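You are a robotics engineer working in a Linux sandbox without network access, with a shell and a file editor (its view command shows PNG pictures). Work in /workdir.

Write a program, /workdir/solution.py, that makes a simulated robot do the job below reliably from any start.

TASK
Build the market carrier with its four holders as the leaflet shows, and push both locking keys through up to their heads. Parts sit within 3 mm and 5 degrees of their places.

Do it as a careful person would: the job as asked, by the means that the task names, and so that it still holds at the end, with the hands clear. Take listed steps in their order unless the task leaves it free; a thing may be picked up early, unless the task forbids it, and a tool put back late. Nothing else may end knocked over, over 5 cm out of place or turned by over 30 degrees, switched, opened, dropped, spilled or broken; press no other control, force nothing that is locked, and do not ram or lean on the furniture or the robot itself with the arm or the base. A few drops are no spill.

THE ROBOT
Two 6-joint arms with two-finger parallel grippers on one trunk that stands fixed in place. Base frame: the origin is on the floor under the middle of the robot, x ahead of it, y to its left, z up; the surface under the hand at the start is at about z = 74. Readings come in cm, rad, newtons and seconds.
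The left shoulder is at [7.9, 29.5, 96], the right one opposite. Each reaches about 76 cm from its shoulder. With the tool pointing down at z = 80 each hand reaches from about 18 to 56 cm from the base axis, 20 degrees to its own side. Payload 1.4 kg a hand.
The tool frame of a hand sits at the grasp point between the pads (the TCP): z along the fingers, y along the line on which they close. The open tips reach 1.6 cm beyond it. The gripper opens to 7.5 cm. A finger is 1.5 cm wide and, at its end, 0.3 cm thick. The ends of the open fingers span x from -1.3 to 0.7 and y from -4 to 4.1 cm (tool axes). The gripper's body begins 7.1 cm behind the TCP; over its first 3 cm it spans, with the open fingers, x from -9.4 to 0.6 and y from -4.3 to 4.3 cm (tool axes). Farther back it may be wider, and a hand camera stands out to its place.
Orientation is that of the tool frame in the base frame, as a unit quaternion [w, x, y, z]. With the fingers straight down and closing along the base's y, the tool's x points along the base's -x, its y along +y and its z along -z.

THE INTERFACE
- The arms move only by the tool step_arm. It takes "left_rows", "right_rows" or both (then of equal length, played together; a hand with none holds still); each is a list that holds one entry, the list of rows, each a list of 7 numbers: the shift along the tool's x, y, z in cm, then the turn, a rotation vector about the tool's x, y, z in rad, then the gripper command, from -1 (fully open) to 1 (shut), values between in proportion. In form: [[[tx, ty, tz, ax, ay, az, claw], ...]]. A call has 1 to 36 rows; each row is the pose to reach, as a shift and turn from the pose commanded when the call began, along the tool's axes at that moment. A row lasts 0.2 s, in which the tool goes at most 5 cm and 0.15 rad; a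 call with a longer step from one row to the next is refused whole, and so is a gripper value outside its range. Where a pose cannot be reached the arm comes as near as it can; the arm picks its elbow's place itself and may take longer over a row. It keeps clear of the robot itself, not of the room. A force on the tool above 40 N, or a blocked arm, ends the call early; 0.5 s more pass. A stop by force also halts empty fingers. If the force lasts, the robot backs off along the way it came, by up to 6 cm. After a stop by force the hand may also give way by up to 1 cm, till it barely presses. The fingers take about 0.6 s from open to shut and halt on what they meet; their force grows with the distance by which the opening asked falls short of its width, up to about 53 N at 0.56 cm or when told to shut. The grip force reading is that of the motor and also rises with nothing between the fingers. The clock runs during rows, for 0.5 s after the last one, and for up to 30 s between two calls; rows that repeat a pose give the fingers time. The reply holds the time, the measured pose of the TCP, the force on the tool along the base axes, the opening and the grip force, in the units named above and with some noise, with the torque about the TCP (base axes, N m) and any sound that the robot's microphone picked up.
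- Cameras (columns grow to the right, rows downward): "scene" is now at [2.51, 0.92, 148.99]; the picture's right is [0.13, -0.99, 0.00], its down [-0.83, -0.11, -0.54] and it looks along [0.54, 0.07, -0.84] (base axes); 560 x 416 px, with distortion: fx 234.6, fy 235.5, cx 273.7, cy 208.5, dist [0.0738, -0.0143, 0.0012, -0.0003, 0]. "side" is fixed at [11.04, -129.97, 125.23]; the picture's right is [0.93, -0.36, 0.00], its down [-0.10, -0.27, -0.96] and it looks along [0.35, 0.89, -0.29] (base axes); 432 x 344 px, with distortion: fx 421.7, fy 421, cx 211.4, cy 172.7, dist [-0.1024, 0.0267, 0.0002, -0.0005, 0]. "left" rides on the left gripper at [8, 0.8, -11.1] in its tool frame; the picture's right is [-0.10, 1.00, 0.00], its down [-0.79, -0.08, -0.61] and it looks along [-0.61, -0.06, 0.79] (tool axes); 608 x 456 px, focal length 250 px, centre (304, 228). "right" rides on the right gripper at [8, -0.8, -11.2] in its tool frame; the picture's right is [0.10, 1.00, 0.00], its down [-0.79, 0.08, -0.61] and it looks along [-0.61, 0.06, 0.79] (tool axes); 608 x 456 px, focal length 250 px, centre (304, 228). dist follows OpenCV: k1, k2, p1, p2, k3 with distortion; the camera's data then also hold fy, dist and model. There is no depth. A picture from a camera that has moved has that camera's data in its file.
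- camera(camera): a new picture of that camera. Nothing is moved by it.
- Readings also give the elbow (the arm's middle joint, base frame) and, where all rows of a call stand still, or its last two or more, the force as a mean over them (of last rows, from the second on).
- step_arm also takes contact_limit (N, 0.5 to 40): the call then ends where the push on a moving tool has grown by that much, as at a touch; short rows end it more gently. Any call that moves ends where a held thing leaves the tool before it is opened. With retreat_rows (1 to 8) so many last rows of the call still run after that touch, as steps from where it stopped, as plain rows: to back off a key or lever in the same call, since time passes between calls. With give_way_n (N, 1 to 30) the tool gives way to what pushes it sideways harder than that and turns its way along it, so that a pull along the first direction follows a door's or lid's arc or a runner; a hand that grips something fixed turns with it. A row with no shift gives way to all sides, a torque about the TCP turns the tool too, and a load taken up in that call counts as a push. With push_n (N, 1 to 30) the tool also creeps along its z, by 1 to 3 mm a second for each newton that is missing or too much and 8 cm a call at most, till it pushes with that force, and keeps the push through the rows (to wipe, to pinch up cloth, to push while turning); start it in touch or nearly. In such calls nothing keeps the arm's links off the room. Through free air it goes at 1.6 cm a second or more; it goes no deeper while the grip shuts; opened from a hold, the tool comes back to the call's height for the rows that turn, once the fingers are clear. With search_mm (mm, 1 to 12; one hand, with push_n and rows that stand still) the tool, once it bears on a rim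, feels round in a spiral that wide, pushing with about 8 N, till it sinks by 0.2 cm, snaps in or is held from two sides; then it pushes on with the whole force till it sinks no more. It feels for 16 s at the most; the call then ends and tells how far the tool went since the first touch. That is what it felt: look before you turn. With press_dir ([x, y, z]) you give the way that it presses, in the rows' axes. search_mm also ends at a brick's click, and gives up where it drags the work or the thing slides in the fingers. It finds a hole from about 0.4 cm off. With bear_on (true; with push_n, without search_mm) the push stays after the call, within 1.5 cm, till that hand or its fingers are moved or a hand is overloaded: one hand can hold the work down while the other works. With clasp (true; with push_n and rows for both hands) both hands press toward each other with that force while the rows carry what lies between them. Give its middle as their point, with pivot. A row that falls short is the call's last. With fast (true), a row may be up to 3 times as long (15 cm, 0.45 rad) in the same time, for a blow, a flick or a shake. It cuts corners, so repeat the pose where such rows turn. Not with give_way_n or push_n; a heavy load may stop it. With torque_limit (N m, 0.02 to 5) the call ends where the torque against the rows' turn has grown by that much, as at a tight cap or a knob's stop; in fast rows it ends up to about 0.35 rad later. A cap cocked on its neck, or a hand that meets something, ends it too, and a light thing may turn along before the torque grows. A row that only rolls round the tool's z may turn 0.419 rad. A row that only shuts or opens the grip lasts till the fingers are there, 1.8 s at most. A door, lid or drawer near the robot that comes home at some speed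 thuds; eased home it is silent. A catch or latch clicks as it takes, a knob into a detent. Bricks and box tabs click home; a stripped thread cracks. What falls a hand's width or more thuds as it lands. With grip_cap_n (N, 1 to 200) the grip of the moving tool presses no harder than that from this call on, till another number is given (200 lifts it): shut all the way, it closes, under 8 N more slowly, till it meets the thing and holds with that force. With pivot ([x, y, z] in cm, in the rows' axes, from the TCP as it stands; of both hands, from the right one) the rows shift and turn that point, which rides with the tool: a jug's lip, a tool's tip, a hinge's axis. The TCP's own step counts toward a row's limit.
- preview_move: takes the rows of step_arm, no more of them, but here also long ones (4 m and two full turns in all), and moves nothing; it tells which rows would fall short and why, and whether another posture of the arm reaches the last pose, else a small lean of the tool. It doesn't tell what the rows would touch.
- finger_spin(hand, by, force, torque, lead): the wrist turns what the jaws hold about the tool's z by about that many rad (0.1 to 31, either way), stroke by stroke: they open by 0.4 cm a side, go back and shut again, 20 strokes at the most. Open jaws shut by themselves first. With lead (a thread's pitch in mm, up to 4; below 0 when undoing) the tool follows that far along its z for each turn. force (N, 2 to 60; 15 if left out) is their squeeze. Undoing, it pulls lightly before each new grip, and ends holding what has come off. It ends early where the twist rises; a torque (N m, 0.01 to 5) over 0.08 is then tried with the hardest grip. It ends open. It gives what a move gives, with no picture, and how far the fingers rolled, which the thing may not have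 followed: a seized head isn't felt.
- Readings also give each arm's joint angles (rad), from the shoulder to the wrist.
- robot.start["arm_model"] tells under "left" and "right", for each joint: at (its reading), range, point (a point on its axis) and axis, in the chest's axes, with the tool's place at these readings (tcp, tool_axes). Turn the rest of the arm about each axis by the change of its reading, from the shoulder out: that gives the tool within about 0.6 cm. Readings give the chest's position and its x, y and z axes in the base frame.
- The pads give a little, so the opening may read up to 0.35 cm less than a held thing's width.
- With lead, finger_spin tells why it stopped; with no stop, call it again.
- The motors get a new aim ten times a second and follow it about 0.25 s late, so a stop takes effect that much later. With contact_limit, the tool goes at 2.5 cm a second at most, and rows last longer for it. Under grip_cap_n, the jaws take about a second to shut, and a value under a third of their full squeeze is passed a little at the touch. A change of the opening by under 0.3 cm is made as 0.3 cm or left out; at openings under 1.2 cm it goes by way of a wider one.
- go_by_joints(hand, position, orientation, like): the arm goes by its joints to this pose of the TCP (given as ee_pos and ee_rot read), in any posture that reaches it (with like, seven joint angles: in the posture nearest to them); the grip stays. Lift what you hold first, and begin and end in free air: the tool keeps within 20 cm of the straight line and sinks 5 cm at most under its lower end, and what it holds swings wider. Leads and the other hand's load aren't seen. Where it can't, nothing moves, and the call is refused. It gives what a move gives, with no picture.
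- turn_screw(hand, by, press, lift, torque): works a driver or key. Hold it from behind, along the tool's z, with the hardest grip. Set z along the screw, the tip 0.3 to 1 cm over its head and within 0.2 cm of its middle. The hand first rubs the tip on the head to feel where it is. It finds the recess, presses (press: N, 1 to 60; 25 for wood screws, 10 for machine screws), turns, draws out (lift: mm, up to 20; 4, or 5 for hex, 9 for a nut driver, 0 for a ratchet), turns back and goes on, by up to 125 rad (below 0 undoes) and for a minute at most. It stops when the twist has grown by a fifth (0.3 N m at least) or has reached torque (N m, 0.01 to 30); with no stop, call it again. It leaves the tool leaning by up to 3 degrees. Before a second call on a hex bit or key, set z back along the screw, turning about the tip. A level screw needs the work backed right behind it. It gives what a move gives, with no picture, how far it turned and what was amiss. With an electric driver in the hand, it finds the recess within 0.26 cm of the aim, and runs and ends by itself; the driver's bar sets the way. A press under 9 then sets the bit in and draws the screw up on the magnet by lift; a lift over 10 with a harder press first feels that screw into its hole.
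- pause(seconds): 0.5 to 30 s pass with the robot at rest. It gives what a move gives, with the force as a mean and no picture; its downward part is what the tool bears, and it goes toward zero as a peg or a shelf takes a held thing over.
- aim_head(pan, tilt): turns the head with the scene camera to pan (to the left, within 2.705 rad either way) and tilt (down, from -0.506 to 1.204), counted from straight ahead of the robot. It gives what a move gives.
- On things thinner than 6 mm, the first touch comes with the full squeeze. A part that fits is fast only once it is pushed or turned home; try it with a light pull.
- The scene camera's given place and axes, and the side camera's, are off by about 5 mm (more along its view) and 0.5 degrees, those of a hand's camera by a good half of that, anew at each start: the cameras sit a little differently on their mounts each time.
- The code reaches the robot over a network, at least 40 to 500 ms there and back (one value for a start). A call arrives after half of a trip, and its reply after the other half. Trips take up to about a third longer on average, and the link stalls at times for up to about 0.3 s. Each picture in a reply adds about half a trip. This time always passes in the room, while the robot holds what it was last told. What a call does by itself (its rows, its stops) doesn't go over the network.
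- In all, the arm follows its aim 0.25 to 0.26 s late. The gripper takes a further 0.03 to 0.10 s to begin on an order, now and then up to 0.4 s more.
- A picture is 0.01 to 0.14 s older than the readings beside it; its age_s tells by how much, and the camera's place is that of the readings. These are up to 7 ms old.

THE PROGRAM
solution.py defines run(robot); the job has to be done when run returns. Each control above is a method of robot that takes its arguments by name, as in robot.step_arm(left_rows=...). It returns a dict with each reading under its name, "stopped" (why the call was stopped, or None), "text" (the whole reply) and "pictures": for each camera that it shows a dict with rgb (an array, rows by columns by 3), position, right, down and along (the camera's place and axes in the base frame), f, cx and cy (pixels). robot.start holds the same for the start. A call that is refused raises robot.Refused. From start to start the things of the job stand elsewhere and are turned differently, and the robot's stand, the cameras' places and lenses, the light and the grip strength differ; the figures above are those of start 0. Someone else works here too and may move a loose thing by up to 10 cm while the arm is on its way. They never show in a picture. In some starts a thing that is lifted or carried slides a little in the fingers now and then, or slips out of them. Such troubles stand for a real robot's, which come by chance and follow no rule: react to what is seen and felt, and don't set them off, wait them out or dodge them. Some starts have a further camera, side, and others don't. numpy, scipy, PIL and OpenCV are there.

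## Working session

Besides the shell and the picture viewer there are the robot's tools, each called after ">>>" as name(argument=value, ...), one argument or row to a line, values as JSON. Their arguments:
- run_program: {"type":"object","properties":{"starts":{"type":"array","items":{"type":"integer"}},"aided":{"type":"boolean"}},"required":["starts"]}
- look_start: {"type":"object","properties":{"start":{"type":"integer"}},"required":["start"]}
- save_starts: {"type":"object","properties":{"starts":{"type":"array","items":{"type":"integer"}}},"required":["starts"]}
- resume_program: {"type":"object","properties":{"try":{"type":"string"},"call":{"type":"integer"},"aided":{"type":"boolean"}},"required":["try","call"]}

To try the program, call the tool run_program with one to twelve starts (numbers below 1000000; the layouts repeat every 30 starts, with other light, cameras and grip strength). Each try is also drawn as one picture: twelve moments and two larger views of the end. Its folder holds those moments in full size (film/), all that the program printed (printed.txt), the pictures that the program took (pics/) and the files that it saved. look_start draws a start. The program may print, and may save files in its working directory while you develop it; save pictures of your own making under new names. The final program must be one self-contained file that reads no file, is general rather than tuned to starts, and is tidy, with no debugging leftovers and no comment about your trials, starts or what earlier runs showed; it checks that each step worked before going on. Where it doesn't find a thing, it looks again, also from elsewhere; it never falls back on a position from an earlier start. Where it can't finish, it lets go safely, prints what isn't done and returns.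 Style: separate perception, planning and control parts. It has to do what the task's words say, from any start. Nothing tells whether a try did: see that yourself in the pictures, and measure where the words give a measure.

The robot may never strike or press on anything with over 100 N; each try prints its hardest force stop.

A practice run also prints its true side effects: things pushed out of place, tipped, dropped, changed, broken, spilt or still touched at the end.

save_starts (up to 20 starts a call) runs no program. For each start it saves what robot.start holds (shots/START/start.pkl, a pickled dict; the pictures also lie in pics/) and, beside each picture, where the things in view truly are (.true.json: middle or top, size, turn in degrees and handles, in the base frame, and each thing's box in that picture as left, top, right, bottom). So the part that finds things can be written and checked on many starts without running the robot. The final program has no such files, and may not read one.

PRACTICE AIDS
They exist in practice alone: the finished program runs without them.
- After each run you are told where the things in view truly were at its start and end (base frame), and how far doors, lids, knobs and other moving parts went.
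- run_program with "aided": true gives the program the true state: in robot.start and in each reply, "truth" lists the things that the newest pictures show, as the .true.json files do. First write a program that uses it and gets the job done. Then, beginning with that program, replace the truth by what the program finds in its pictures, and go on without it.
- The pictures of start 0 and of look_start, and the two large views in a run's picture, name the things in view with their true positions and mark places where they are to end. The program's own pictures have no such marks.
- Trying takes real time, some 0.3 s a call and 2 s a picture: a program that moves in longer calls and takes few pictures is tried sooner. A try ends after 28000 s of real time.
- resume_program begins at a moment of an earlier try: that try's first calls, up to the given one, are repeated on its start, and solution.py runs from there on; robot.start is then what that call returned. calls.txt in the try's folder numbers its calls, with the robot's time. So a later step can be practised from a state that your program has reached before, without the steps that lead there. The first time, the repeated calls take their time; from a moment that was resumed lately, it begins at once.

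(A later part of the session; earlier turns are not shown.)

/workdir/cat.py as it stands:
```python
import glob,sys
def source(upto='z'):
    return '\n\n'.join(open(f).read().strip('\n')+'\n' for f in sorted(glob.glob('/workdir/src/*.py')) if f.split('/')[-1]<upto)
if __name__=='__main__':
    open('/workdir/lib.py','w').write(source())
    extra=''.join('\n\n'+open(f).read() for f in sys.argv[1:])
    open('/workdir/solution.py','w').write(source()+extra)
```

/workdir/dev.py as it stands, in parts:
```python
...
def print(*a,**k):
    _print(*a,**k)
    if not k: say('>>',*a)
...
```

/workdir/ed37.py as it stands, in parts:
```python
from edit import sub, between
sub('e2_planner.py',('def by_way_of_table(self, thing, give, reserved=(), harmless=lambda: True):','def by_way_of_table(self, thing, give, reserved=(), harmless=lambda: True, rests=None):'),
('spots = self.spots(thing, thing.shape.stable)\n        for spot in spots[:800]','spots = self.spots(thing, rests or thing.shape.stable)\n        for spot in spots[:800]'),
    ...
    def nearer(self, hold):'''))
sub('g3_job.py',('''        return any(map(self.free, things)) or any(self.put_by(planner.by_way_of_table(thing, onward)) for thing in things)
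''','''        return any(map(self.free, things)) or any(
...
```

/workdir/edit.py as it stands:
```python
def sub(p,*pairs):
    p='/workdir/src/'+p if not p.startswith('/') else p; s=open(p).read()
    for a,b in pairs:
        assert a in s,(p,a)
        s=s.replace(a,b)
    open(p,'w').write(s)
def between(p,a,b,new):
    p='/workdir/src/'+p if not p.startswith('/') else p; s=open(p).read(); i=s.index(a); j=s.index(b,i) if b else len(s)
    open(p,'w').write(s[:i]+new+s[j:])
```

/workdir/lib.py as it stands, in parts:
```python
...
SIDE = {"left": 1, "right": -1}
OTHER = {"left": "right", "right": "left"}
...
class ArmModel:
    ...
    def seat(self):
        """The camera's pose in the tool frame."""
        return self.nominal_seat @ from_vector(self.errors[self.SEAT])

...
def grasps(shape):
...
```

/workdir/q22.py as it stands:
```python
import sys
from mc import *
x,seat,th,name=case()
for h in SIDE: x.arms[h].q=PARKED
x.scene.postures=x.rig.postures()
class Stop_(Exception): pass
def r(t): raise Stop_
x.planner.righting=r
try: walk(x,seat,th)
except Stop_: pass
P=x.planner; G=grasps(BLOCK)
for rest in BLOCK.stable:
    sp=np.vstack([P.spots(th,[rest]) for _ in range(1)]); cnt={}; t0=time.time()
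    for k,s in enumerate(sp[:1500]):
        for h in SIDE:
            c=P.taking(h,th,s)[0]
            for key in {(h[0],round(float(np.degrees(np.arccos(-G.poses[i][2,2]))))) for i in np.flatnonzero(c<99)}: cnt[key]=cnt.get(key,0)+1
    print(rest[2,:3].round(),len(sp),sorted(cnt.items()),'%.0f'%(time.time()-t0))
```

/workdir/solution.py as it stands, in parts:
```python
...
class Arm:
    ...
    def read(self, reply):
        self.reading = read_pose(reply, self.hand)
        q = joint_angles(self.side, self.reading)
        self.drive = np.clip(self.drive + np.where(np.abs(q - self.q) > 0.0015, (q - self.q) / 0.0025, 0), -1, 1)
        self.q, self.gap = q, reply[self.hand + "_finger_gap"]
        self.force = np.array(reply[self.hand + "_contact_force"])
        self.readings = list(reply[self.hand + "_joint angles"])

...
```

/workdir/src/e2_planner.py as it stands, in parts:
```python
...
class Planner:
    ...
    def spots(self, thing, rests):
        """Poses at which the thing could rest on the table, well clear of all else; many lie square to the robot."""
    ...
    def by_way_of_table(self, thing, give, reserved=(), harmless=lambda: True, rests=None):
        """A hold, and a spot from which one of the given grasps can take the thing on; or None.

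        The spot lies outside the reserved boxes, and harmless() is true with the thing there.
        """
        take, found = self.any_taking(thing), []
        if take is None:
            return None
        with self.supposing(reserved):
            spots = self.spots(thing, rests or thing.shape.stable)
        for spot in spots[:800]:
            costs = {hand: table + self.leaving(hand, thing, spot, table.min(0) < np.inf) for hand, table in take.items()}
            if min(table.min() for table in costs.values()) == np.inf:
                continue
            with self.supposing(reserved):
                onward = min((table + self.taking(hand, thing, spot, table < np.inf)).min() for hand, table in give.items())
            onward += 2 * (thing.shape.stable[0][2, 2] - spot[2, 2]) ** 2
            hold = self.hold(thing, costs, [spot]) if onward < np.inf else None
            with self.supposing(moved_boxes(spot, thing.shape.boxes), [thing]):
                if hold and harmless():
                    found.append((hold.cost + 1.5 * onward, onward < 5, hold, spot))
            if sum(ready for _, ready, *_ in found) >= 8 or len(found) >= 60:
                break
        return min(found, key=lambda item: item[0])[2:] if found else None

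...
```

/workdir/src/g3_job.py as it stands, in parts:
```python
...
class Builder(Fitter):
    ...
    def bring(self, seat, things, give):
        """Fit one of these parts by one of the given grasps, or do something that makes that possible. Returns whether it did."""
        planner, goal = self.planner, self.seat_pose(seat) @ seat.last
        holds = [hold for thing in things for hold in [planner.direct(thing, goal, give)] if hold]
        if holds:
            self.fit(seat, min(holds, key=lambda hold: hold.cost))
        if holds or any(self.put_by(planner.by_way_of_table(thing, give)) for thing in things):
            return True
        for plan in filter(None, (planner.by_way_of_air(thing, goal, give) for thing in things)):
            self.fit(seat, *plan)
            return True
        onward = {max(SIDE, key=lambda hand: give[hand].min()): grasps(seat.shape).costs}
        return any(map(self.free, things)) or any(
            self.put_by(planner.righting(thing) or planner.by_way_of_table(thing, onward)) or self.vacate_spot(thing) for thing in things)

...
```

```bash
cd /workdir; cat a.txt | cut -c1-400; cat > ed38.py <<'E'
from edit import sub, between
sub('e2_planner.py',('''            spots = self.spots(thing, rests or thing.shape.stable)
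        for spot in spots[:800]:
''','''            spots = np.vstack([self.spots(thing, rests or thing.shape.stable)[:800] for _ in range(5)])
        for tried, spot in enumerate(spots):
            if sum(ready for _, ready, *_ in found) >= 8 or len(found) >= (60 if tried < 800 else 2):
                break
'''),('''            if sum(ready for _, ready, *_ in found) >= 8 or len(found) >= 60:
                break
''',''))
E
python3 ed38.py; python3 lint.py; export OMP_NUM_THREADS=1 OPENBLAS_NUM_THREADS=1; (for s in 1036 1040 1007; do python3 mc.py $s 1 block; done > mc_a.txt 2>&1 &); sleep 4; python3 mc.py 2051 1;  python3 mc.py 2015 1; python3 q20.py | grep table; sleep 30; cat mc_a.txt
```

```text
undefined set() set() unused set() long lines 0
ok   2051 block [40. 21.] z [-1.  -0.1  0. ] fl [45.  3.] set-ockl1^1 inl2 setl7^0 setl3^0 setl2^1 setl2^1 inl2 83s
ok   2015 block [43. 35.] z [-1.   0.1  0. ] fl [41.  8.] set-ockl4^1 inl1 set-derl1^1 set-derl1^1 set-derl1^1 set-derl1^1 set-ockl6^1 inl1 setl3^0 setl2^1 inl1 52s
table None 9.82809567451477
table ('left', array([0., 1., 0.])) 3.8695602416992188
table ('left', array([1., 0., 0.])) 6.113676309585571
FAIL 1036 block [53. 39.] z [-0. -0. -1.] fl [46. -2.] inl2 set-derl1^1 set-derl1^1 set-ockl6^1 inl2 !no way to ta !no way to ta !no way to ta 120s
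```

```bash
cd /workdir; cat mc_a.txt | tail -2; export OMP_NUM_THREADS=1 OPENBLAS_NUM_THREADS=1; python3 q22.py 1036 1 block 2>&1 | cut -c1-400
```

```text
FAIL 1036 block [53. 39.] z [-0. -0. -1.] fl [46. -2.] inl2 set-derl1^1 set-derl1^1 set-ockl6^1 inl2 !no way to ta !no way to ta !no way to ta 120s
ok   1040 block [25. 21.] z [-1.  0.  0.] fl [45.  3.] inl2 set-derl1^1 set-ockl1^1 inl2 setl2^0 setl1^0 setl1^1 setr1^1 inr2 75s
[0. 0. 1.] 824 [(('l', 0), 18), (('l', 15), 24), (('l', 30), 34), (('l', 45), 34), (('l', 60), 11), (('l', 75), 3), (('r', 0), 28), (('r', 15), 37), (('r', 30), 41), (('r', 45), 10)] 16
[ 0.  0. -1.] 812 [(('l', 120), 7), (('l', 135), 10), (('l', 150), 34), (('l', 165), 25), (('l', 180), 15), (('r', 150), 38), (('r', 165), 49), (('r', 180), 36)] 16
[0. 1. 0.] 1055 [(('l', 30), 2), (('l', 45), 10), (('l', 60), 23), (('l', 75), 17), (('l', 90), 124), (('l', 105), 24), (('l', 120), 22), (('l', 135), 14), (('l', 150), 1), (('l', 165), 2), (('r', 15), 1), (('r', 30), 1), (('r', 45), 9), (('r', 60), 25), (('r', 75), 24), (('r', 90), 82), (('r', 105), 26), (('r', 120), 26), (('r', 135), 3)] 21
[1. 0. 0.] 1112 [(('l', 30), 2), (('l', 45), 7), (('l', 60), 27), (('l', 75), 32), (('l', 90), 149), (('l', 105), 28), (('l', 120), 33), (('l', 135), 14), (('l', 150), 3), (('l', 165), 1), (('r', 30), 1), (('r', 45), 8), (('r', 60), 29), (('r', 75), 33), (('r', 90), 113), (('r', 105), 34), (('r', 120), 34), (('r', 135), 5)] 22
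```

```bash
cd /workdir; cat > ed39.py <<'E'
from edit import sub, between
sub('g3_job.py',('''        onward = {max(SIDE, key=lambda hand: give[hand].min()): grasps(seat.shape).costs}
''','''        onward = {hand: grasps(seat.shape).costs + 5 * (give[hand].min() < give[OTHER[hand]].min()) for hand in SIDE}
'''))
E
grep -n "onward = {" -B12 src/g3_job.py | head -30
```

```text
165-
166-    def bring(self, seat, things, give):
167-        """Fit one of these parts by one of the given grasps, or do something that makes that possible. Returns whether it did."""
168-        planner, goal = self.planner, self.seat_pose(seat) @ seat.last
169-        holds = [hold for thing in things for hold in [planner.direct(thing, goal, give)] if hold]
170-        if holds:
171-            self.fit(seat, min(holds, key=lambda hold: hold.cost))
172-        if holds or any(self.put_by(planner.by_way_of_table(thing, give)) for thing in things):
173-            return True
174-        for plan in filter(None, (planner.by_way_of_air(thing, goal, give) for thing in things)):
175-            self.fit(seat, *plan)
176-            return True
177:        onward = {max(SIDE, key=lambda hand: give[hand].min()): grasps(seat.shape).costs}
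```

```bash
cd /workdir; python3 ed39.py; python3 lint.py; export OMP_NUM_THREADS=1 OPENBLAS_NUM_THREADS=1; pkill -f mc.py; (python3 mc.py 1036 1 block; timeout 1500 python3 mc.py 3000 90 block key) > mc_a.txt 2>&1 & sleep 5; timeout 1600 python3 mc.py 4000 200 divider holder upright bar > mc_b.txt 2>&1; wait; for f in mc_a mc_b; do grep -c ^ok $f.txt; grep -v ^ok $f.txt | cut -c1-220; grep '!' $f.txt | grep ^ok| cut -c1-200; done
```

```text
undefined set() set() unused set() long lines 0
Still running in the background as job /tmp/bash_jobs.1000/60ceb98cdd4f (pid 8715).
```

```bash
cat /tmp/bash_jobs.1000/60ceb98cdd4f/stdout
```

```text
undefined set() set() unused set() long lines 0
83
FAIL 1036 block [53. 39.] z [-0. -0. -1.] fl [46. -2.] inl2 set-derl1^1 set-derl1^1 set-ockl6^1 inl2 setl4^-1 setl2^-1 setl2^-1 set-derl1^1 setl5^-1 setl3^-1 setl3^-1 setl2^-1 setl2^-1 233s
FAIL 3040 block [26. 20.] z [ 0.2 -1.   0. ] fl [45.  3.] setr4^0 setl2^0 setl2^0 setl2^0 setr2^0 setr5^0 setl2^0 setl2^0 setl1^0 setl1^0 setl1^0 setl1^0 setl1^0 setl2^0 172s
ok   3048 key [ 38. -14.] z [ 0. -0. -1.] fl [46. -0.] !no way to ta !no way to ta shove[-4. -0.] setr5^-1 setr3^0 inr4 96s
194
FAIL 4030 divider [66. -4.] z [1.  0.2 0. ] fl [49.  1.] shove[-2. -1.] !no way to ta !no way to ta !no way to ta 49s
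FAIL 4058 holder [79. 39.] z [0.2 1.  0.1] fl [49.  1.] inl1 !no way to ta !no way to ta !no way to ta 26s
FAIL 4064 upright [ 79. -31.] z [ 1.  -0.1  0. ] fl [46. -7.] inr1 shove[ -2. -13.] !no way to ta !no way to ta !no way to ta 63s
FAIL 4096 holder [95. 42.] z [-0.1 -1.   0.1] fl [46. -1.] inr1 inl1 inl2 !no way to ta !no way to ta !no way to ta 11s
FAIL 4142 upright [ 72. -45.] z [0.7 0.7 0. ] fl [46. -2.] !no way to ta !no way to ta !no way to ta 75s
FAIL 4188 upright [ 79. -39.] z [-0.1 -1.   0. ] fl [46. -2.] !no way to ta !no way to ta !no way to ta 5s
ok   4094 holder [85. 34.] z [-0.5 -0.9  0.1] fl [49.  1.] !no way to ta !no way to ta shove[ 1. 10.] inl3 7s
```

```bash
cd /workdir && python3 lint.py && python3 cat.py && cp -r src bak/src_039 && wc -l solution.py && python3 -c "import ast;ast.parse(open('solution.py').read());print('ok')" && diff -r src bak/src_038 | head -200
```

```text
undefined set() set() unused set() long lines 0
3443 solution.py
ok
diff -r src/e2_planner.py bak/src_038/e2_planner.py
253c253
<     def by_way_of_table(self, thing, give, reserved=(), harmless=lambda: True, rests=None):
---
>     def by_way_of_table(self, thing, give, reserved=(), harmless=lambda: True):
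262,265c262,263
<             spots = np.vstack([self.spots(thing, rests or thing.shape.stable)[:800] for _ in range(5)])
<         for tried, spot in enumerate(spots):
<             if sum(ready for _, ready, *_ in found) >= 8 or len(found) >= (60 if tried < 800 else 2):
<                 break
---
>             spots = self.spots(thing, thing.shape.stable)
>         for spot in spots[:800]:
271c269
<             onward += 2 * (thing.shape.stable[0][2, 2] - spot[2, 2]) ** 2
---
>             onward += 2 * (thing.shape.stable[0][2, 2] - spot[2, 2])
275a274,275
>             if sum(ready for _, ready, *_ in found) >= 8 or len(found) >= 60:
>                 break
277,285d276
< 
<     def righting(self, thing):
<         """A hold and a spot that turn a fallen thing toward upright, or else lay it ready for that; or None."""
<         rests = [rest for rest in thing.shape.stable if rest[2, 2] > self.scene.pose(thing)[2, 2] + 0.5]
<         spots, costs = self.spots(thing, rests)[:150] if rests else [], grasps(thing.shape).costs
<         if not len(spots):
<             return None
<         give = {hand: costs + np.min([self.leaving(hand, thing, spot, None) for spot in spots], 0) for hand in SIDE}
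<         return self.by_way_of_table(thing, dict.fromkeys(SIDE, costs), rests=rests) or self.by_way_of_table(thing, give)
diff -r src/g3_job.py bak/src_038/g3_job.py
177,179c177,178
<         onward = {hand: grasps(seat.shape).costs + 5 * (give[hand].min() < give[OTHER[hand]].min()) for hand in SIDE}
<         return any(map(self.free, things)) or any(
<             self.put_by(planner.righting(thing) or planner.by_way_of_table(thing, onward)) or self.vacate_spot(thing) for thing in things)
---
>         onward = {max(SIDE, key=lambda hand: give[hand].min()): grasps(seat.shape).costs}
>         return any(map(self.free, things)) or any(self.put_by(planner.by_way_of_table(thing, onward)) for thing in things)
183,184c182
<         def rank(thing):
<             return 0 if thing.parent is self.floor else 1 if thing.parent is None and not thing.shape.is_resting(thing.local) else 2
---
>         T, things = self.seat_pose(seat), self.loose(seat.shape)
189d186
<         T, things = self.seat_pose(seat), sorted(self.loose(seat.shape), key=rank)
194,195c191,193
<         groups = [list(group) for _, group in itertools.groupby(things, rank)]
<         if not any(self.bring(seat, group, self.giving(group[0], seat, T)) for group in groups):
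---
>         rank = {t: 0 if t.parent is self.floor else 1 if t.parent is None and not t.shape.is_resting(t.local) else 2 for t in things}
>         give = self.giving(things[0], seat, T)
>         if not any(self.bring(seat, [t for t in things if rank[t] == k], give) for k in sorted(set(rank.values()))):
```

>>> run_program(
  starts=[102,103,104,105,106,107,108,109,110,111,112,113],
)

```text
start 102: the program ran to its end; ended at 1494 s after 865 calls; force stops 0; side effects: none; picture: runs/039_start102/film.png
truly, at the start (base frame, cm): carrier floor middle [46.0, 5.8, 74.9], turned -90.0 degrees; long divider middle [43.4, -12.0, 77.4], turned 0.0 degrees; long divider middle [43.4, -16.2, 77.4], turned 0.0 degrees; long divider middle [43.4, -20.4, 77.4], turned 0.0 degrees; cross divider middle [43.5, -24.6, 77.0], turned 0.0 degrees; carrier upright middle [36.4, -37.9, 85.3], turned -81.0 degrees; locking key middle [27.1, 42.3, 74.9], turned 162.0 degrees; carrier upright middle [58.2, -38.4, 85.3], turned -146.0 degrees; locking key middle [23.0, -12.4, 74.9], turned -53.0 degrees; handle bar middle [30.6, 6.5, 74.8], turned -90.0 degrees; stall card middle [28.6, -18.4, 77.9], turned -90.0 degrees; seat block middle [31.2, 54.1, 75.6], turned 29.0 degrees; market holder middle [39.0, 40.9, 81.9], turned 6.0 degrees; seat block middle [23.9, 22.7, 75.6], turned -121.0 degrees; market holder middle [41.7, 29.1, 81.9], turned 0.0 degrees; seat block middle [49.1, 47.0, 75.6], turned 119.0 degrees
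truly, at the end (base frame, cm): carrier floor middle [46.1, 5.8, 74.9], turned -90.0 degrees; long divider middle [55.4, 5.7, 77.4], turned -90.0 degrees; long divider middle [46.0, 5.7, 77.4], turned 90.0 degrees; long divider middle [36.6, 5.8, 77.4], turned 90.0 degrees; cross divider middle [46.0, 5.7, 77.8], turned 0.0 degrees; carrier upright middle [46.1, -6.0, 85.8], turned 90.0 degrees; locking key middle [46.0, 17.3, 96.1], turned 90.0 degrees; carrier upright middle [46.0, 17.6, 85.8], turned -90.0 degrees; locking key middle [46.1, -5.7, 96.2], turned -90.0 degrees; handle bar middle [46.0, 5.8, 94.4], turned 90.0 degrees; stall card middle [46.0, 5.8, 96.7], turned -89.0 degrees; seat block middle [51.0, 0.1, 76.4], turned -90.0 degrees; market holder middle [50.9, 0.1, 83.7], turned 0.0 degrees; seat block middle [41.1, 0.2, 76.4], turned 90.0 degrees; market holder middle [50.9, 11.3, 83.7], turned 0.0 degrees; seat block middle [51.0, 11.4, 76.4], turned 90.0 degrees

start 103: the program ran to its end; ended at 1701 s after 991 calls; force stops 0; side effects: none; picture: runs/039_start103/film.png
truly, at the start (base frame, cm): carrier floor middle [51.2, 1.5, 74.9], turned -92.0 degrees; long divider middle [45.1, -19.5, 77.4], turned -5.0 degrees; long divider middle [44.7, -23.7, 77.4], turned -5.0 degrees; long divider middle [44.3, -27.8, 77.4], turned -5.0 degrees; cross divider middle [43.9, -32.0, 77.0], turned -5.0 degrees; carrier upright middle [64.4, -41.2, 85.3], turned -46.0 degrees; locking key middle [29.2, -8.7, 74.9], turned -150.0 degrees; carrier upright middle [45.0, -45.2, 85.3], turned -27.0 degrees; locking key middle [29.9, 0.1, 74.9], turned 32.0 degrees; handle bar middle [35.6, 1.5, 74.8], turned -90.0 degrees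; stall card middle [29.7, -24.4, 77.9], turned -95.0 degrees; seat block middle [30.0, 20.0, 75.6], turned -177.0 degrees; market holder middle [46.6, 37.4, 81.9], turned -112.0 degrees; seat block middle [36.1, 49.4, 75.6], turned 119.0 degrees; market holder middle [45.7, 22.7, 81.9], turned -108.0 degrees; seat block middle [34.3, 37.7, 75.6], turned -154.0 degrees
truly, at the end (base frame, cm): carrier floor middle [45.9, -0.3, 74.9], turned -95.0 degrees; long divider middle [55.3, -1.2, 77.4], turned 85.0 degrees; long divider middle [45.9, -0.3, 77.4], turned 85.0 degrees; long divider middle [36.5, 0.5, 77.4], turned 85.0 degrees; cross divider middle [45.9, -0.3, 77.8], turned -5.0 degrees; carrier upright middle [46.8, 11.5, 85.8], turned -95.0 degrees; locking key middle [44.9, -11.8, 96.2], turned -95.0 degrees; carrier upright middle [44.9, -12.1, 85.8], turned 85.0 degrees; locking key middle [46.8, 11.1, 96.2], turned 85.0 degrees; handle bar middle [45.8, -0.2, 94.4], turned 85.0 degrees; stall card middle [45.8, -0.2, 96.7], turned -94.0 degrees; seat block middle [50.4, -6.3, 76.4], turned 85.0 degrees; market holder middle [50.2, -6.3, 83.7], turned 174.0 degrees; seat block middle [51.3, 4.8, 76.4], turned 85.0 degrees; market holder middle [40.3, -5.3, 83.7], turned 176.0 degrees; seat block middle [41.3, 5.7, 76.4], turned 85.0 degrees
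Mishap: a thing was not where it had been

start 104: the program ran to its end; ended at 1626 s after 1046 calls; force stops 0; side effects: none; picture: runs/039_start104/film.png
truly, at the start (base frame, cm): carrier floor middle [56.5, -3.0, 74.9], turned -97.0 degrees; long divider middle [54.8, -24.3, 77.4], turned 0.0 degrees; long divider middle [54.8, -28.5, 77.4], turned 0.0 degrees; long divider middle [54.8, -32.7, 77.4], turned 0.0 degrees; cross divider middle [54.8, -36.9, 77.0], turned 0.0 degrees; carrier upright middle [36.0, -20.2, 85.3], turned 171.0 degrees; locking key middle [35.1, -9.6, 74.9], turned 46.0 degrees; carrier upright middle [69.4, -45.1, 85.3], turned -129.0 degrees; locking key middle [34.0, -28.2, 74.9], turned 67.0 degrees; handle bar middle [40.8, -3.7, 74.8], turned -90.0 degrees; stall card middle [40.0, -30.6, 77.9], turned -90.0 degrees; seat block middle [43.0, 17.9, 75.6], turned 9.0 degrees; market holder middle [53.6, 33.2, 81.9], turned 86.0 degrees; seat block middle [40.0, 25.8, 75.6], turned -111.0 degrees; market holder middle [51.7, 19.1, 81.9], turned 0.0 degrees; seat block middle [37.5, 36.5, 75.6], turned 47.0 degrees
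truly, at the end (base frame, cm): carrier floor middle [46.3, -1.6, 74.9], turned -97.0 degrees; long divider middle [37.0, -0.6, 77.4], turned 83.0 degrees; long divider middle [55.7, -2.8, 77.4], turned 83.0 degrees; long divider middle [46.4, -1.7, 77.4], turned 83.0 degrees; cross divider middle [46.3, -1.7, 77.8], turned -7.0 degrees; carrier upright middle [45.0, -13.3, 85.8], turned -97.0 degrees; locking key middle [47.6, 9.8, 96.1], turned 83.0 degrees; carrier upright middle [47.7, 10.1, 85.8], turned -97.0 degrees; locking key middle [45.0, -13.0, 96.2], turned -97.0 degrees; handle bar middle [46.3, -1.6, 94.4], turned -97.0 degrees; stall card middle [46.3, -1.6, 96.7], turned -96.0 degrees; seat block middle [40.7, -6.6, 76.4], turned -96.0 degrees; market holder middle [51.8, 3.2, 83.7], turned -7.0 degrees; seat block middle [51.9, 3.3, 76.4], turned -97.0 degrees; market holder middle [50.5, -7.8, 83.7], turned -8.0 degrees; seat block middle [50.7, -7.8, 76.4], turned 83.0 degrees
Mishap: the left arm was stopped

start 105: the program ran to its end; ended at 1876 s after 1130 calls; force stops 0; side effects: none; picture: runs/039_start105/film.png
truly, at the start (base frame, cm): carrier floor middle [50.0, 2.4, 74.9], turned -89.0 degrees; long divider middle [43.3, -22.4, 77.4], turned 2.0 degrees; long divider middle [43.5, -26.6, 77.4], turned 2.0 degrees; long divider middle [43.6, -30.8, 77.4], turned 2.0 degrees; cross divider middle [43.7, -35.0, 77.0], turned 2.0 degrees; carrier upright middle [28.4, -13.1, 85.3], turned -35.0 degrees; locking key middle [28.8, 18.9, 74.9], turned 112.0 degrees; carrier upright middle [65.6, -33.3, 85.3], turned -20.0 degrees; locking key middle [28.7, -5.1, 74.9], turned 75.0 degrees; handle bar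 middle [34.8, 1.4, 74.8], turned -87.0 degrees; stall card middle [28.7, -29.2, 77.9], turned -88.0 degrees; seat block middle [34.7, 27.4, 75.6], turned -89.0 degrees; market holder middle [48.0, 37.1, 81.9], turned 4.0 degrees; seat block middle [35.4, 50.0, 75.6], turned -87.0 degrees; market holder middle [47.2, 24.5, 81.9], turned -18.0 degrees; seat block middle [46.2, 49.2, 75.6], turned 111.0 degrees
truly, at the end (base frame, cm): carrier floor middle [50.5, -5.4, 74.9], turned -91.0 degrees; long divider middle [59.8, -5.5, 77.4], turned 89.0 degrees; long divider middle [41.1, -5.2, 77.4], turned 89.0 degrees; long divider middle [50.5, -5.3, 77.4], turned 89.0 degrees; cross divider middle [50.4, -5.3, 77.8], turned -1.0 degrees; carrier upright middle [50.7, 6.4, 85.8], turned -91.0 degrees; locking key middle [50.7, 6.1, 96.1], turned 89.0 degrees; carrier upright middle [50.2, -17.2, 85.8], turned 89.0 degrees; locking key middle [50.2, -16.9, 96.2], turned -91.0 degrees; handle bar middle [50.4, -5.3, 94.4], turned -91.0 degrees; stall card middle [50.4, -5.4, 96.7], turned -91.0 degrees; seat block middle [45.6, 0.3, 76.4], turned -91.0 degrees; market holder middle [55.4, 0.1, 83.7], turned -1.0 degrees; seat block middle [45.4, -10.8, 76.4], turned 89.0 degrees; market holder middle [55.2, -11.1, 83.7], turned -2.0 degrees; seat block middle [55.6, 0.1, 76.4], turned 89.0 degrees
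Mishap: the seat block won't go into its seat
Mishap: a thing was not where it had been
Mishap: a pose is out of the right arm's reach

start 106: the program ran to its end; ended at 2161 s after 1066 calls; force stops 0; side effects: none; picture: runs/039_start106/film.png
truly, at the start (base frame, cm): carrier floor middle [50.8, 5.8, 74.9], turned -90.0 degrees; long divider middle [43.4, -15.8, 77.4], turned 6.0 degrees; long divider middle [43.9, -20.0, 77.4], turned 6.0 degrees; long divider middle [44.3, -24.2, 77.4], turned 6.0 degrees; cross divider middle [44.8, -28.3, 77.0], turned 6.0 degrees; carrier upright middle [66.3, -3.7, 74.7], turned -62.0 degrees; locking key middle [36.3, 34.0, 74.9], turned 1.0 degrees; carrier upright middle [67.2, -21.3, 85.3], turned -36.0 degrees; locking key middle [29.0, 24.5, 74.9], turned -23.0 degrees; handle bar middle [33.8, 6.6, 74.8], turned -82.0 degrees; stall card middle [29.3, -23.7, 77.9], turned -84.0 degrees; seat block middle [38.6, 28.6, 75.6], turned 94.0 degrees; market holder middle [51.3, 42.4, 81.9], turned -8.0 degrees; seat block middle [39.3, 40.0, 75.6], turned -91.0 degrees; market holder middle [48.0, 27.3, 81.9], turned 2.0 degrees; seat block middle [33.0, 50.8, 75.6], turned 128.0 degrees
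truly, at the end (base frame, cm): carrier floor middle [46.0, 4.4, 74.9], turned -89.0 degrees; long divider middle [55.4, 4.5, 77.4], turned -89.0 degrees; long divider middle [46.0, 4.3, 77.4], turned 90.0 degrees; long divider middle [36.6, 4.2, 77.4], turned 91.0 degrees; cross divider middle [45.9, 4.3, 77.8], turned 1.0 degrees; carrier upright middle [46.1, -7.5, 85.8], turned -89.0 degrees; locking key middle [45.8, 15.8, 96.2], turned 91.0 degrees; carrier upright middle [45.8, 16.1, 85.8], turned -89.0 degrees; locking key middle [46.0, -7.2, 96.1], turned -90.0 degrees; handle bar middle [45.9, 4.3, 94.4], turned -90.0 degrees; stall card middle [45.9, 4.4, 96.7], turned -90.0 degrees; seat block middle [40.9, 9.9, 76.4], turned 91.0 degrees; market holder middle [50.9, -1.3, 83.7], turned 0.0 degrees; seat block middle [41.1, -1.3, 76.4], turned -89.0 degrees; market holder middle [50.7, 10.1, 83.7], turned 1.0 degrees; seat block middle [50.9, 10.0, 76.4], turned 91.0 degrees

start 107: the program ran to its end; ended at 1800 s after 1051 calls; force stops 0; side effects: none; picture: runs/039_start107/film.png
truly, at the start (base frame, cm): carrier floor middle [55.4, -3.0, 74.9], turned -91.0 degrees; long divider middle [54.7, -22.7, 77.4], turned 2.0 degrees; long divider middle [54.8, -26.9, 77.4], turned 2.0 degrees; long divider middle [54.9, -31.1, 77.4], turned 2.0 degrees; cross divider middle [55.1, -35.3, 77.0], turned 2.0 degrees; carrier upright middle [70.4, -38.3, 85.3], turned -173.0 degrees; locking key middle [34.1, 0.0, 74.9], turned 136.0 degrees; carrier upright middle [46.5, -48.5, 85.3], turned -96.0 degrees; locking key middle [33.9, -11.8, 74.9], turned 2.0 degrees; handle bar middle [40.8, -1.7, 74.8], turned -90.0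 degrees; stall card middle [40.0, -29.4, 77.9], turned -88.0 degrees; seat block middle [46.3, 46.1, 75.6], turned 66.0 degrees; market holder middle [51.6, 33.5, 81.9], turned 18.0 degrees; seat block middle [38.6, 18.6, 75.6], turned -133.0 degrees; market holder middle [49.6, 18.5, 81.9], turned 177.0 degrees; seat block middle [63.8, 38.0, 75.6], turned -66.0 degrees
truly, at the end (base frame, cm): carrier floor middle [46.9, -2.3, 74.9], turned -94.0 degrees; long divider middle [56.3, -3.1, 77.4], turned 86.0 degrees; long divider middle [47.0, -2.3, 77.4], turned 86.0 degrees; long divider middle [37.6, -1.5, 77.4], turned 86.0 degrees; cross divider middle [47.0, -2.3, 77.8], turned -5.0 degrees; carrier upright middle [46.0, -14.0, 85.8], turned -94.0 degrees; locking key middle [46.0, -13.7, 96.1], turned -94.0 degrees; carrier upright middle [47.8, 9.5, 85.8], turned -94.0 degrees; locking key middle [47.8, 9.2, 96.1], turned 86.0 degrees; handle bar middle [46.9, -2.2, 94.4], turned -94.0 degrees; stall card middle [46.7, -2.2, 96.7], turned -94.0 degrees; seat block middle [41.5, -7.5, 76.4], turned -95.0 degrees; market holder middle [51.3, -8.2, 83.7], turned -5.0 degrees; seat block middle [51.5, -8.3, 76.4], turned -95.0 degrees; market holder middle [52.2, 2.8, 83.7], turned 175.0 degrees; seat block middle [42.3, 3.7, 76.4], turned -94.0 degrees
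Mishap: a thing was not where it had been

start 108: the program ran to its end; ended at 455 s after 259 calls; force stops 0; side effects: none; picture: runs/039_start108/film.png
truly, at the start (base frame, cm): carrier floor middle [57.6, -2.9, 74.9], turned -92.0 degrees; long divider middle [53.9, -24.4, 77.4], turned -9.0 degrees; long divider middle [53.3, -28.6, 77.4], turned -9.0 degrees; long divider middle [52.6, -32.7, 77.4], turned -9.0 degrees; cross divider middle [52.0, -36.9, 77.0], turned -9.0 degrees; carrier upright middle [32.0, -14.9, 85.3], turned -24.0 degrees; locking key middle [33.5, -3.8, 74.9], turned -24.0 degrees; carrier upright middle [70.3, -23.6, 85.3], turned 126.0 degrees; locking key middle [34.4, 31.7, 74.9], turned 31.0 degrees; handle bar middle [40.8, 3.0, 74.8], turned -87.0 degrees; stall card middle [38.3, -28.4, 77.9], turned -99.0 degrees; seat block middle [47.1, 30.0, 75.6], turned -152.0 degrees; market holder middle [47.9, 40.4, 81.9], turned -68.0 degrees; seat block middle [34.9, 39.0, 75.6], turned -173.0 degrees; market holder middle [53.1, 18.3, 81.9], turned 4.0 degrees; seat block middle [75.2, 33.0, 75.6], turned -166.0 degrees
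truly, at the end (base frame, cm): carrier floor middle [48.7, -2.1, 74.9], turned -94.0 degrees; long divider middle [53.9, -24.4, 77.4], turned -9.0 degrees; long divider middle [53.3, -28.6, 77.4], turned -9.0 degrees; long divider middle [52.6, -32.7, 77.4], turned -9.0 degrees; cross divider middle [52.0, -36.9, 77.0], turned -9.0 degrees; carrier upright middle [32.0, -14.9, 85.3], turned -24.0 degrees; locking key middle [55.3, 31.2, 74.9], turned 92.0 degrees; carrier upright middle [70.3, -23.6, 85.3], turned 126.0 degrees; locking key middle [34.4, 31.7, 74.9], turned 31.0 degrees; handle bar middle [49.5, -48.6, 74.8], turned 174.0 degrees; stall card middle [38.3, -28.4, 77.9], turned -99.0 degrees; seat block middle [43.3, -7.4, 76.4], turned -94.0 degrees; market holder middle [36.9, 20.4, 81.9], turned -61.0 degrees; seat block middle [54.1, 3.1, 76.4], turned 86.0 degrees; market holder middle [53.1, 18.3, 81.9], turned 4.0 degrees; seat block middle [75.2, 33.0, 75.6], turned -166.0 degrees
Mishap: no way to take the seat block
Mishap: no way to take the seat block
Mishap: no way to take the seat block
Mishap: no way to take the seat block
Mishap: no way to take the seat block
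Mishap: no way to take the seat block
Mishap: no way to take the seat block
Mishap: no way to take the seat block
Mishap: no way to take the seat block
Not finished: no way to take the seat block. Still to be fitted: seat block, long divider, long divider, long divider, cross divider, holder, holder, holder, holder, upright, upright, handle bar, locking key, locking key, stall card.

start 109: the program ran to its end; ended at 1716 s after 937 calls; force stops 0; side effects: none; picture: runs/039_start109/film.png
truly, at the start (base frame, cm): carrier floor middle [53.4, 6.1, 74.9], turned -94.0 degrees; long divider middle [49.8, -14.3, 77.4], turned 0.0 degrees; long divider middle [49.8, -18.5, 77.4], turned 0.0 degrees; long divider middle [49.8, -22.7, 77.4], turned 0.0 degrees; cross divider middle [49.8, -26.9, 77.0], turned 0.0 degrees; carrier upright middle [63.7, -24.6, 85.3], turned 3.0 degrees; locking key middle [37.3, 39.5, 74.9], turned 88.0 degrees; carrier upright middle [67.6, -19.2, 85.3], turned 30.0 degrees; locking key middle [28.6, -7.7, 74.9], turned -4.0 degrees; handle bar middle [36.5, 6.1, 74.8], turned -97.0 degrees; stall card middle [35.0, -20.6, 77.9], turned -90.0 degrees; seat block middle [28.4, 18.0, 75.6], turned 163.0 degrees; market holder middle [46.9, 46.4, 81.9], turned 160.0 degrees; seat block middle [33.6, 26.8, 75.6], turned 108.0 degrees; market holder middle [45.1, 33.0, 81.9], turned 3.0 degrees; seat block middle [34.6, 47.4, 75.6], turned 170.0 degrees
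truly, at the end (base frame, cm): carrier floor middle [45.9, 5.2, 74.9], turned -95.0 degrees; long divider middle [55.3, 4.4, 77.4], turned 85.0 degrees; long divider middle [46.0, 5.2, 77.4], turned 85.0 degrees; long divider middle [36.6, 6.0, 77.4], turned 85.0 degrees; cross divider middle [45.9, 5.2, 77.8], turned -5.0 degrees; carrier upright middle [45.0, -6.5, 85.8], turned 85.0 degrees; locking key middle [45.0, -6.2, 96.1], turned -95.0 degrees; carrier upright middle [46.8, 17.0, 85.8], turned 85.0 degrees; locking key middle [46.8, 16.7, 96.2], turned 85.0 degrees; handle bar middle [45.9, 5.3, 94.4], turned -95.0 degrees; stall card middle [45.9, 5.2, 96.7], turned -94.0 degrees; seat block middle [50.5, -0.8, 76.4], turned 85.0 degrees; market holder middle [40.4, 0.2, 83.7], turned -4.0 degrees; seat block middle [51.3, 10.4, 76.4], turned -95.0 degrees; market holder middle [50.3, -0.7, 83.7], turned -5.0 degrees; seat block middle [40.5, 0.1, 76.4], turned 85.0 degrees

start 110: the program ran to its end; ended at 1865 s after 1004 calls; force stops 0; side effects: none; picture: runs/039_start110/film.png
truly, at the start (base frame, cm): carrier floor middle [55.7, 7.3, 74.9], turned -93.0 degrees; long divider middle [54.8, -14.3, 77.4], turned 0.0 degrees; long divider middle [54.8, -18.5, 77.4], turned 0.0 degrees; long divider middle [54.8, -22.7, 77.4], turned 0.0 degrees; cross divider middle [54.8, -26.9, 77.0], turned 0.0 degrees; carrier upright middle [69.2, -23.6, 85.3], turned -39.0 degrees; locking key middle [34.5, 12.0, 74.9], turned 119.0 degrees; carrier upright middle [72.4, -17.2, 85.3], turned 96.0 degrees; locking key middle [33.5, -14.1, 74.9], turned -117.0 degrees; handle bar middle [40.3, 7.8, 74.8], turned -88.0 degrees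; stall card middle [40.0, -20.6, 77.9], turned -90.0 degrees; seat block middle [63.2, 38.8, 75.6], turned -174.0 degrees; market holder middle [49.4, 51.6, 81.9], turned -48.0 degrees; seat block middle [35.0, 50.3, 75.6], turned -103.0 degrees; market holder middle [52.8, 28.1, 81.9], turned -4.0 degrees; seat block middle [36.1, 39.0, 75.6], turned -70.0 degrees
truly, at the end (base frame, cm): carrier floor middle [46.3, 4.8, 74.9], turned -93.0 degrees; long divider middle [55.6, 4.4, 77.4], turned 87.0 degrees; long divider middle [36.9, 5.3, 77.4], turned 87.0 degrees; long divider middle [46.2, 4.9, 77.4], turned 87.0 degrees; cross divider middle [46.2, 4.8, 77.8], turned -3.0 degrees; carrier upright middle [45.7, -7.0, 85.8], turned 87.0 degrees; locking key middle [46.7, 16.3, 96.2], turned 88.0 degrees; carrier upright middle [46.8, 16.6, 85.8], turned 87.0 degrees; locking key middle [45.7, -6.7, 96.2], turned -93.0 degrees; handle bar middle [46.2, 4.9, 94.4], turned -93.0 degrees; stall card middle [46.2, 4.9, 96.7], turned -92.0 degrees; seat block middle [41.5, 10.6, 76.4], turned 87.0 degrees; market holder middle [41.2, -0.4, 83.7], turned 178.0 degrees; seat block middle [51.0, -1.0, 76.4], turned -93.0 degrees; market holder middle [50.8, -0.9, 83.7], turned -3.0 degrees; seat block middle [51.5, 10.2, 76.4], turned -93.0 degrees
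Mishap: a pose is out of the right arm's reach

start 111: the program ran to its end; ended at 1633 s after 877 calls; force stops 0; side effects: none; picture: runs/039_start111/film.png
truly, at the start (base frame, cm): carrier floor middle [50.9, 3.3, 74.9], turned -94.0 degrees; long divider middle [50.3, -16.8, 77.4], turned 0.0 degrees; long divider middle [50.3, -21.0, 77.4], turned 0.0 degrees; long divider middle [50.3, -25.2, 77.4], turned 0.0 degrees; cross divider middle [50.4, -29.4, 77.0], turned 0.0 degrees; carrier upright middle [27.5, -13.4, 85.3], turned 49.0 degrees; locking key middle [28.7, 17.9, 74.9], turned 14.0 degrees; carrier upright middle [30.4, -31.0, 85.3], turned -167.0 degrees; locking key middle [29.4, -4.2, 74.9], turned -132.0 degrees; handle bar middle [35.6, 1.5, 74.8], turned -90.0 degrees; stall card middle [35.5, -23.2, 77.9], turned -90.0 degrees; seat block middle [38.5, 25.6, 75.6], turned -103.0 degrees; market holder middle [48.5, 44.6, 81.9], turned -91.0 degrees; seat block middle [38.3, 35.6, 75.6], turned 69.0 degrees; market holder middle [47.0, 26.4, 81.9], turned -2.0 degrees; seat block middle [32.9, 47.5, 75.6], turned 87.0 degrees
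truly, at the end (base frame, cm): carrier floor middle [45.9, 2.1, 74.9], turned -94.0 degrees; long divider middle [55.2, 1.5, 77.4], turned 86.0 degrees; long divider middle [45.9, 2.1, 77.4], turned 86.0 degrees; long divider middle [36.5, 2.8, 77.4], turned 86.0 degrees; cross divider middle [45.9, 2.1, 77.8], turned -4.0 degrees; carrier upright middle [46.8, 13.9, 85.8], turned 86.0 degrees; locking key middle [46.7, 13.6, 96.1], turned 86.0 degrees; carrier upright middle [45.0, -9.6, 85.8], turned -94.0 degrees; locking key middle [45.0, -9.3, 96.2], turned -94.0 degrees; handle bar middle [45.8, 2.2, 94.4], turned -94.0 degrees; stall card middle [45.9, 2.1, 96.7], turned -94.0 degrees; seat block middle [41.3, 8.1, 76.4], turned -94.0 degrees; market holder middle [40.6, -2.9, 83.7], turned 176.0 degrees; market holder middle [50.3, -3.9, 83.7], turned -5.0 degrees; seat block middle [51.3, 7.3, 76.4], turned 86.0 degrees; market holder middle [51.1, 7.2, 83.7], turned -4.0 degrees
Mishap: a long divider stands askew

start 112: the program ran to its end; ended at 1754 s after 1052 calls; force stops 0; side effects: none; picture: runs/039_start112/film.png
truly, at the start (base frame, cm): carrier floor middle [46.0, 1.3, 74.9], turned -90.0 degrees; long divider middle [47.5, -17.7, 77.4], turned -1.0 degrees; long divider middle [47.4, -21.9, 77.4], turned -1.0 degrees; long divider middle [47.3, -26.1, 77.4], turned -1.0 degrees; cross divider middle [47.2, -30.3, 77.0], turned -1.0 degrees; carrier upright middle [49.7, -46.1, 85.3], turned -178.0 degrees; locking key middle [25.8, 13.6, 74.9], turned 91.0 degrees; carrier upright middle [39.0, -42.9, 85.3], turned 127.0 degrees; locking key middle [24.8, -13.2, 74.9], turned 88.0 degrees; handle bar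 middle [30.6, 1.5, 74.8], turned -90.0 degrees; stall card middle [32.5, -23.7, 77.9], turned -91.0 degrees; seat block middle [23.1, 28.6, 75.6], turned 115.0 degrees; market holder middle [31.6, 47.4, 81.9], turned 117.0 degrees; seat block middle [38.0, 36.0, 75.6], turned -113.0 degrees; market holder middle [40.2, 25.2, 81.9], turned 3.0 degrees; seat block middle [48.7, 46.5, 75.6], turned -87.0 degrees
truly, at the end (base frame, cm): carrier floor middle [46.0, 1.3, 74.9], turned -90.0 degrees; long divider middle [55.4, 1.3, 77.4], turned 90.0 degrees; long divider middle [46.0, 1.3, 77.4], turned 90.0 degrees; long divider middle [36.6, 1.3, 77.4], turned 90.0 degrees; cross divider middle [46.1, 1.3, 77.8], turned 0.0 degrees; carrier upright middle [46.0, -10.5, 85.8], turned -90.0 degrees; locking key middle [46.0, -10.2, 96.1], turned -90.0 degrees; carrier upright middle [46.0, 13.1, 85.8], turned 90.0 degrees; locking key middle [46.0, 12.8, 96.1], turned 90.0 degrees; handle bar middle [46.0, 1.3, 94.4], turned -90.0 degrees; stall card middle [46.0, 1.3, 96.7], turned -90.0 degrees; seat block middle [51.0, 6.9, 76.4], turned -90.0 degrees; market holder middle [40.9, 7.0, 83.7], turned 0.0 degrees; seat block middle [41.0, 6.9, 76.4], turned -90.0 degrees; market holder middle [50.8, 6.9, 83.7], turned 0.0 degrees; seat block middle [41.0, -4.3, 76.4], turned 90.0 degrees
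Mishap: the left arm was stopped

start 113: the program ran to its end; ended at 2061 s after 1084 calls; force stops 0; side effects: none; picture: runs/039_start113/film.png
truly, at the start (base frame, cm): carrier floor middle [51.4, 0.2, 74.9], turned -85.0 degrees; long divider middle [51.8, -18.6, 77.4], turned -2.0 degrees; long divider middle [51.7, -22.8, 77.4], turned -2.0 degrees; long divider middle [51.5, -27.0, 77.4], turned -2.0 degrees; cross divider middle [51.4, -31.2, 77.0], turned -2.0 degrees; carrier upright middle [29.2, -24.9, 85.3], turned 108.0 degrees; locking key middle [29.4, -7.1, 74.9], turned -177.0 degrees; carrier upright middle [67.7, -24.5, 85.3], turned 95.0 degrees; locking key middle [26.9, 5.0, 74.9], turned -114.0 degrees; handle bar middle [35.6, 1.5, 74.8], turned -90.0 degrees; stall card middle [36.8, -24.5, 77.9], turned -92.0 degrees; seat block middle [37.4, 21.6, 75.6], turned -96.0 degrees; market holder middle [45.6, 39.6, 81.9], turned -164.0 degrees; seat block middle [31.1, 36.6, 75.6], turned -145.0 degrees; market holder middle [47.0, 24.9, 81.9], turned 0.0 degrees; seat block middle [34.2, 47.6, 75.6], turned 152.0 degrees
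truly, at the end (base frame, cm): carrier floor middle [46.0, -0.5, 74.9], turned -87.0 degrees; long divider middle [55.4, -0.1, 77.4], turned 93.0 degrees; long divider middle [46.1, -0.5, 77.4], turned 93.0 degrees; long divider middle [36.7, -0.9, 77.4], turned 93.0 degrees; cross divider middle [46.1, -0.5, 77.8], turned 2.0 degrees; carrier upright middle [45.5, 11.3, 85.8], turned 93.0 degrees; locking key middle [46.6, -12.0, 96.2], turned -87.0 degrees; carrier upright middle [46.6, -12.3, 85.8], turned 93.0 degrees; locking key middle [45.5, 11.0, 96.1], turned 93.0 degrees; handle bar middle [46.0, -0.4, 94.4], turned -87.0 degrees; stall card middle [46.0, -0.4, 96.7], turned -87.0 degrees; seat block middle [41.3, -6.3, 76.4], turned -87.0 degrees; market holder middle [51.1, -5.7, 83.7], turned 3.0 degrees; seat block middle [50.8, 5.3, 76.4], turned -88.0 degrees; market holder middle [50.6, 5.3, 83.7], turned 2.0 degrees; seat block middle [40.8, 4.9, 76.4], turned -87.0 degrees
Mishap: a thing was not where it had been
Mishap: the locking key has not stayed in its seat
```

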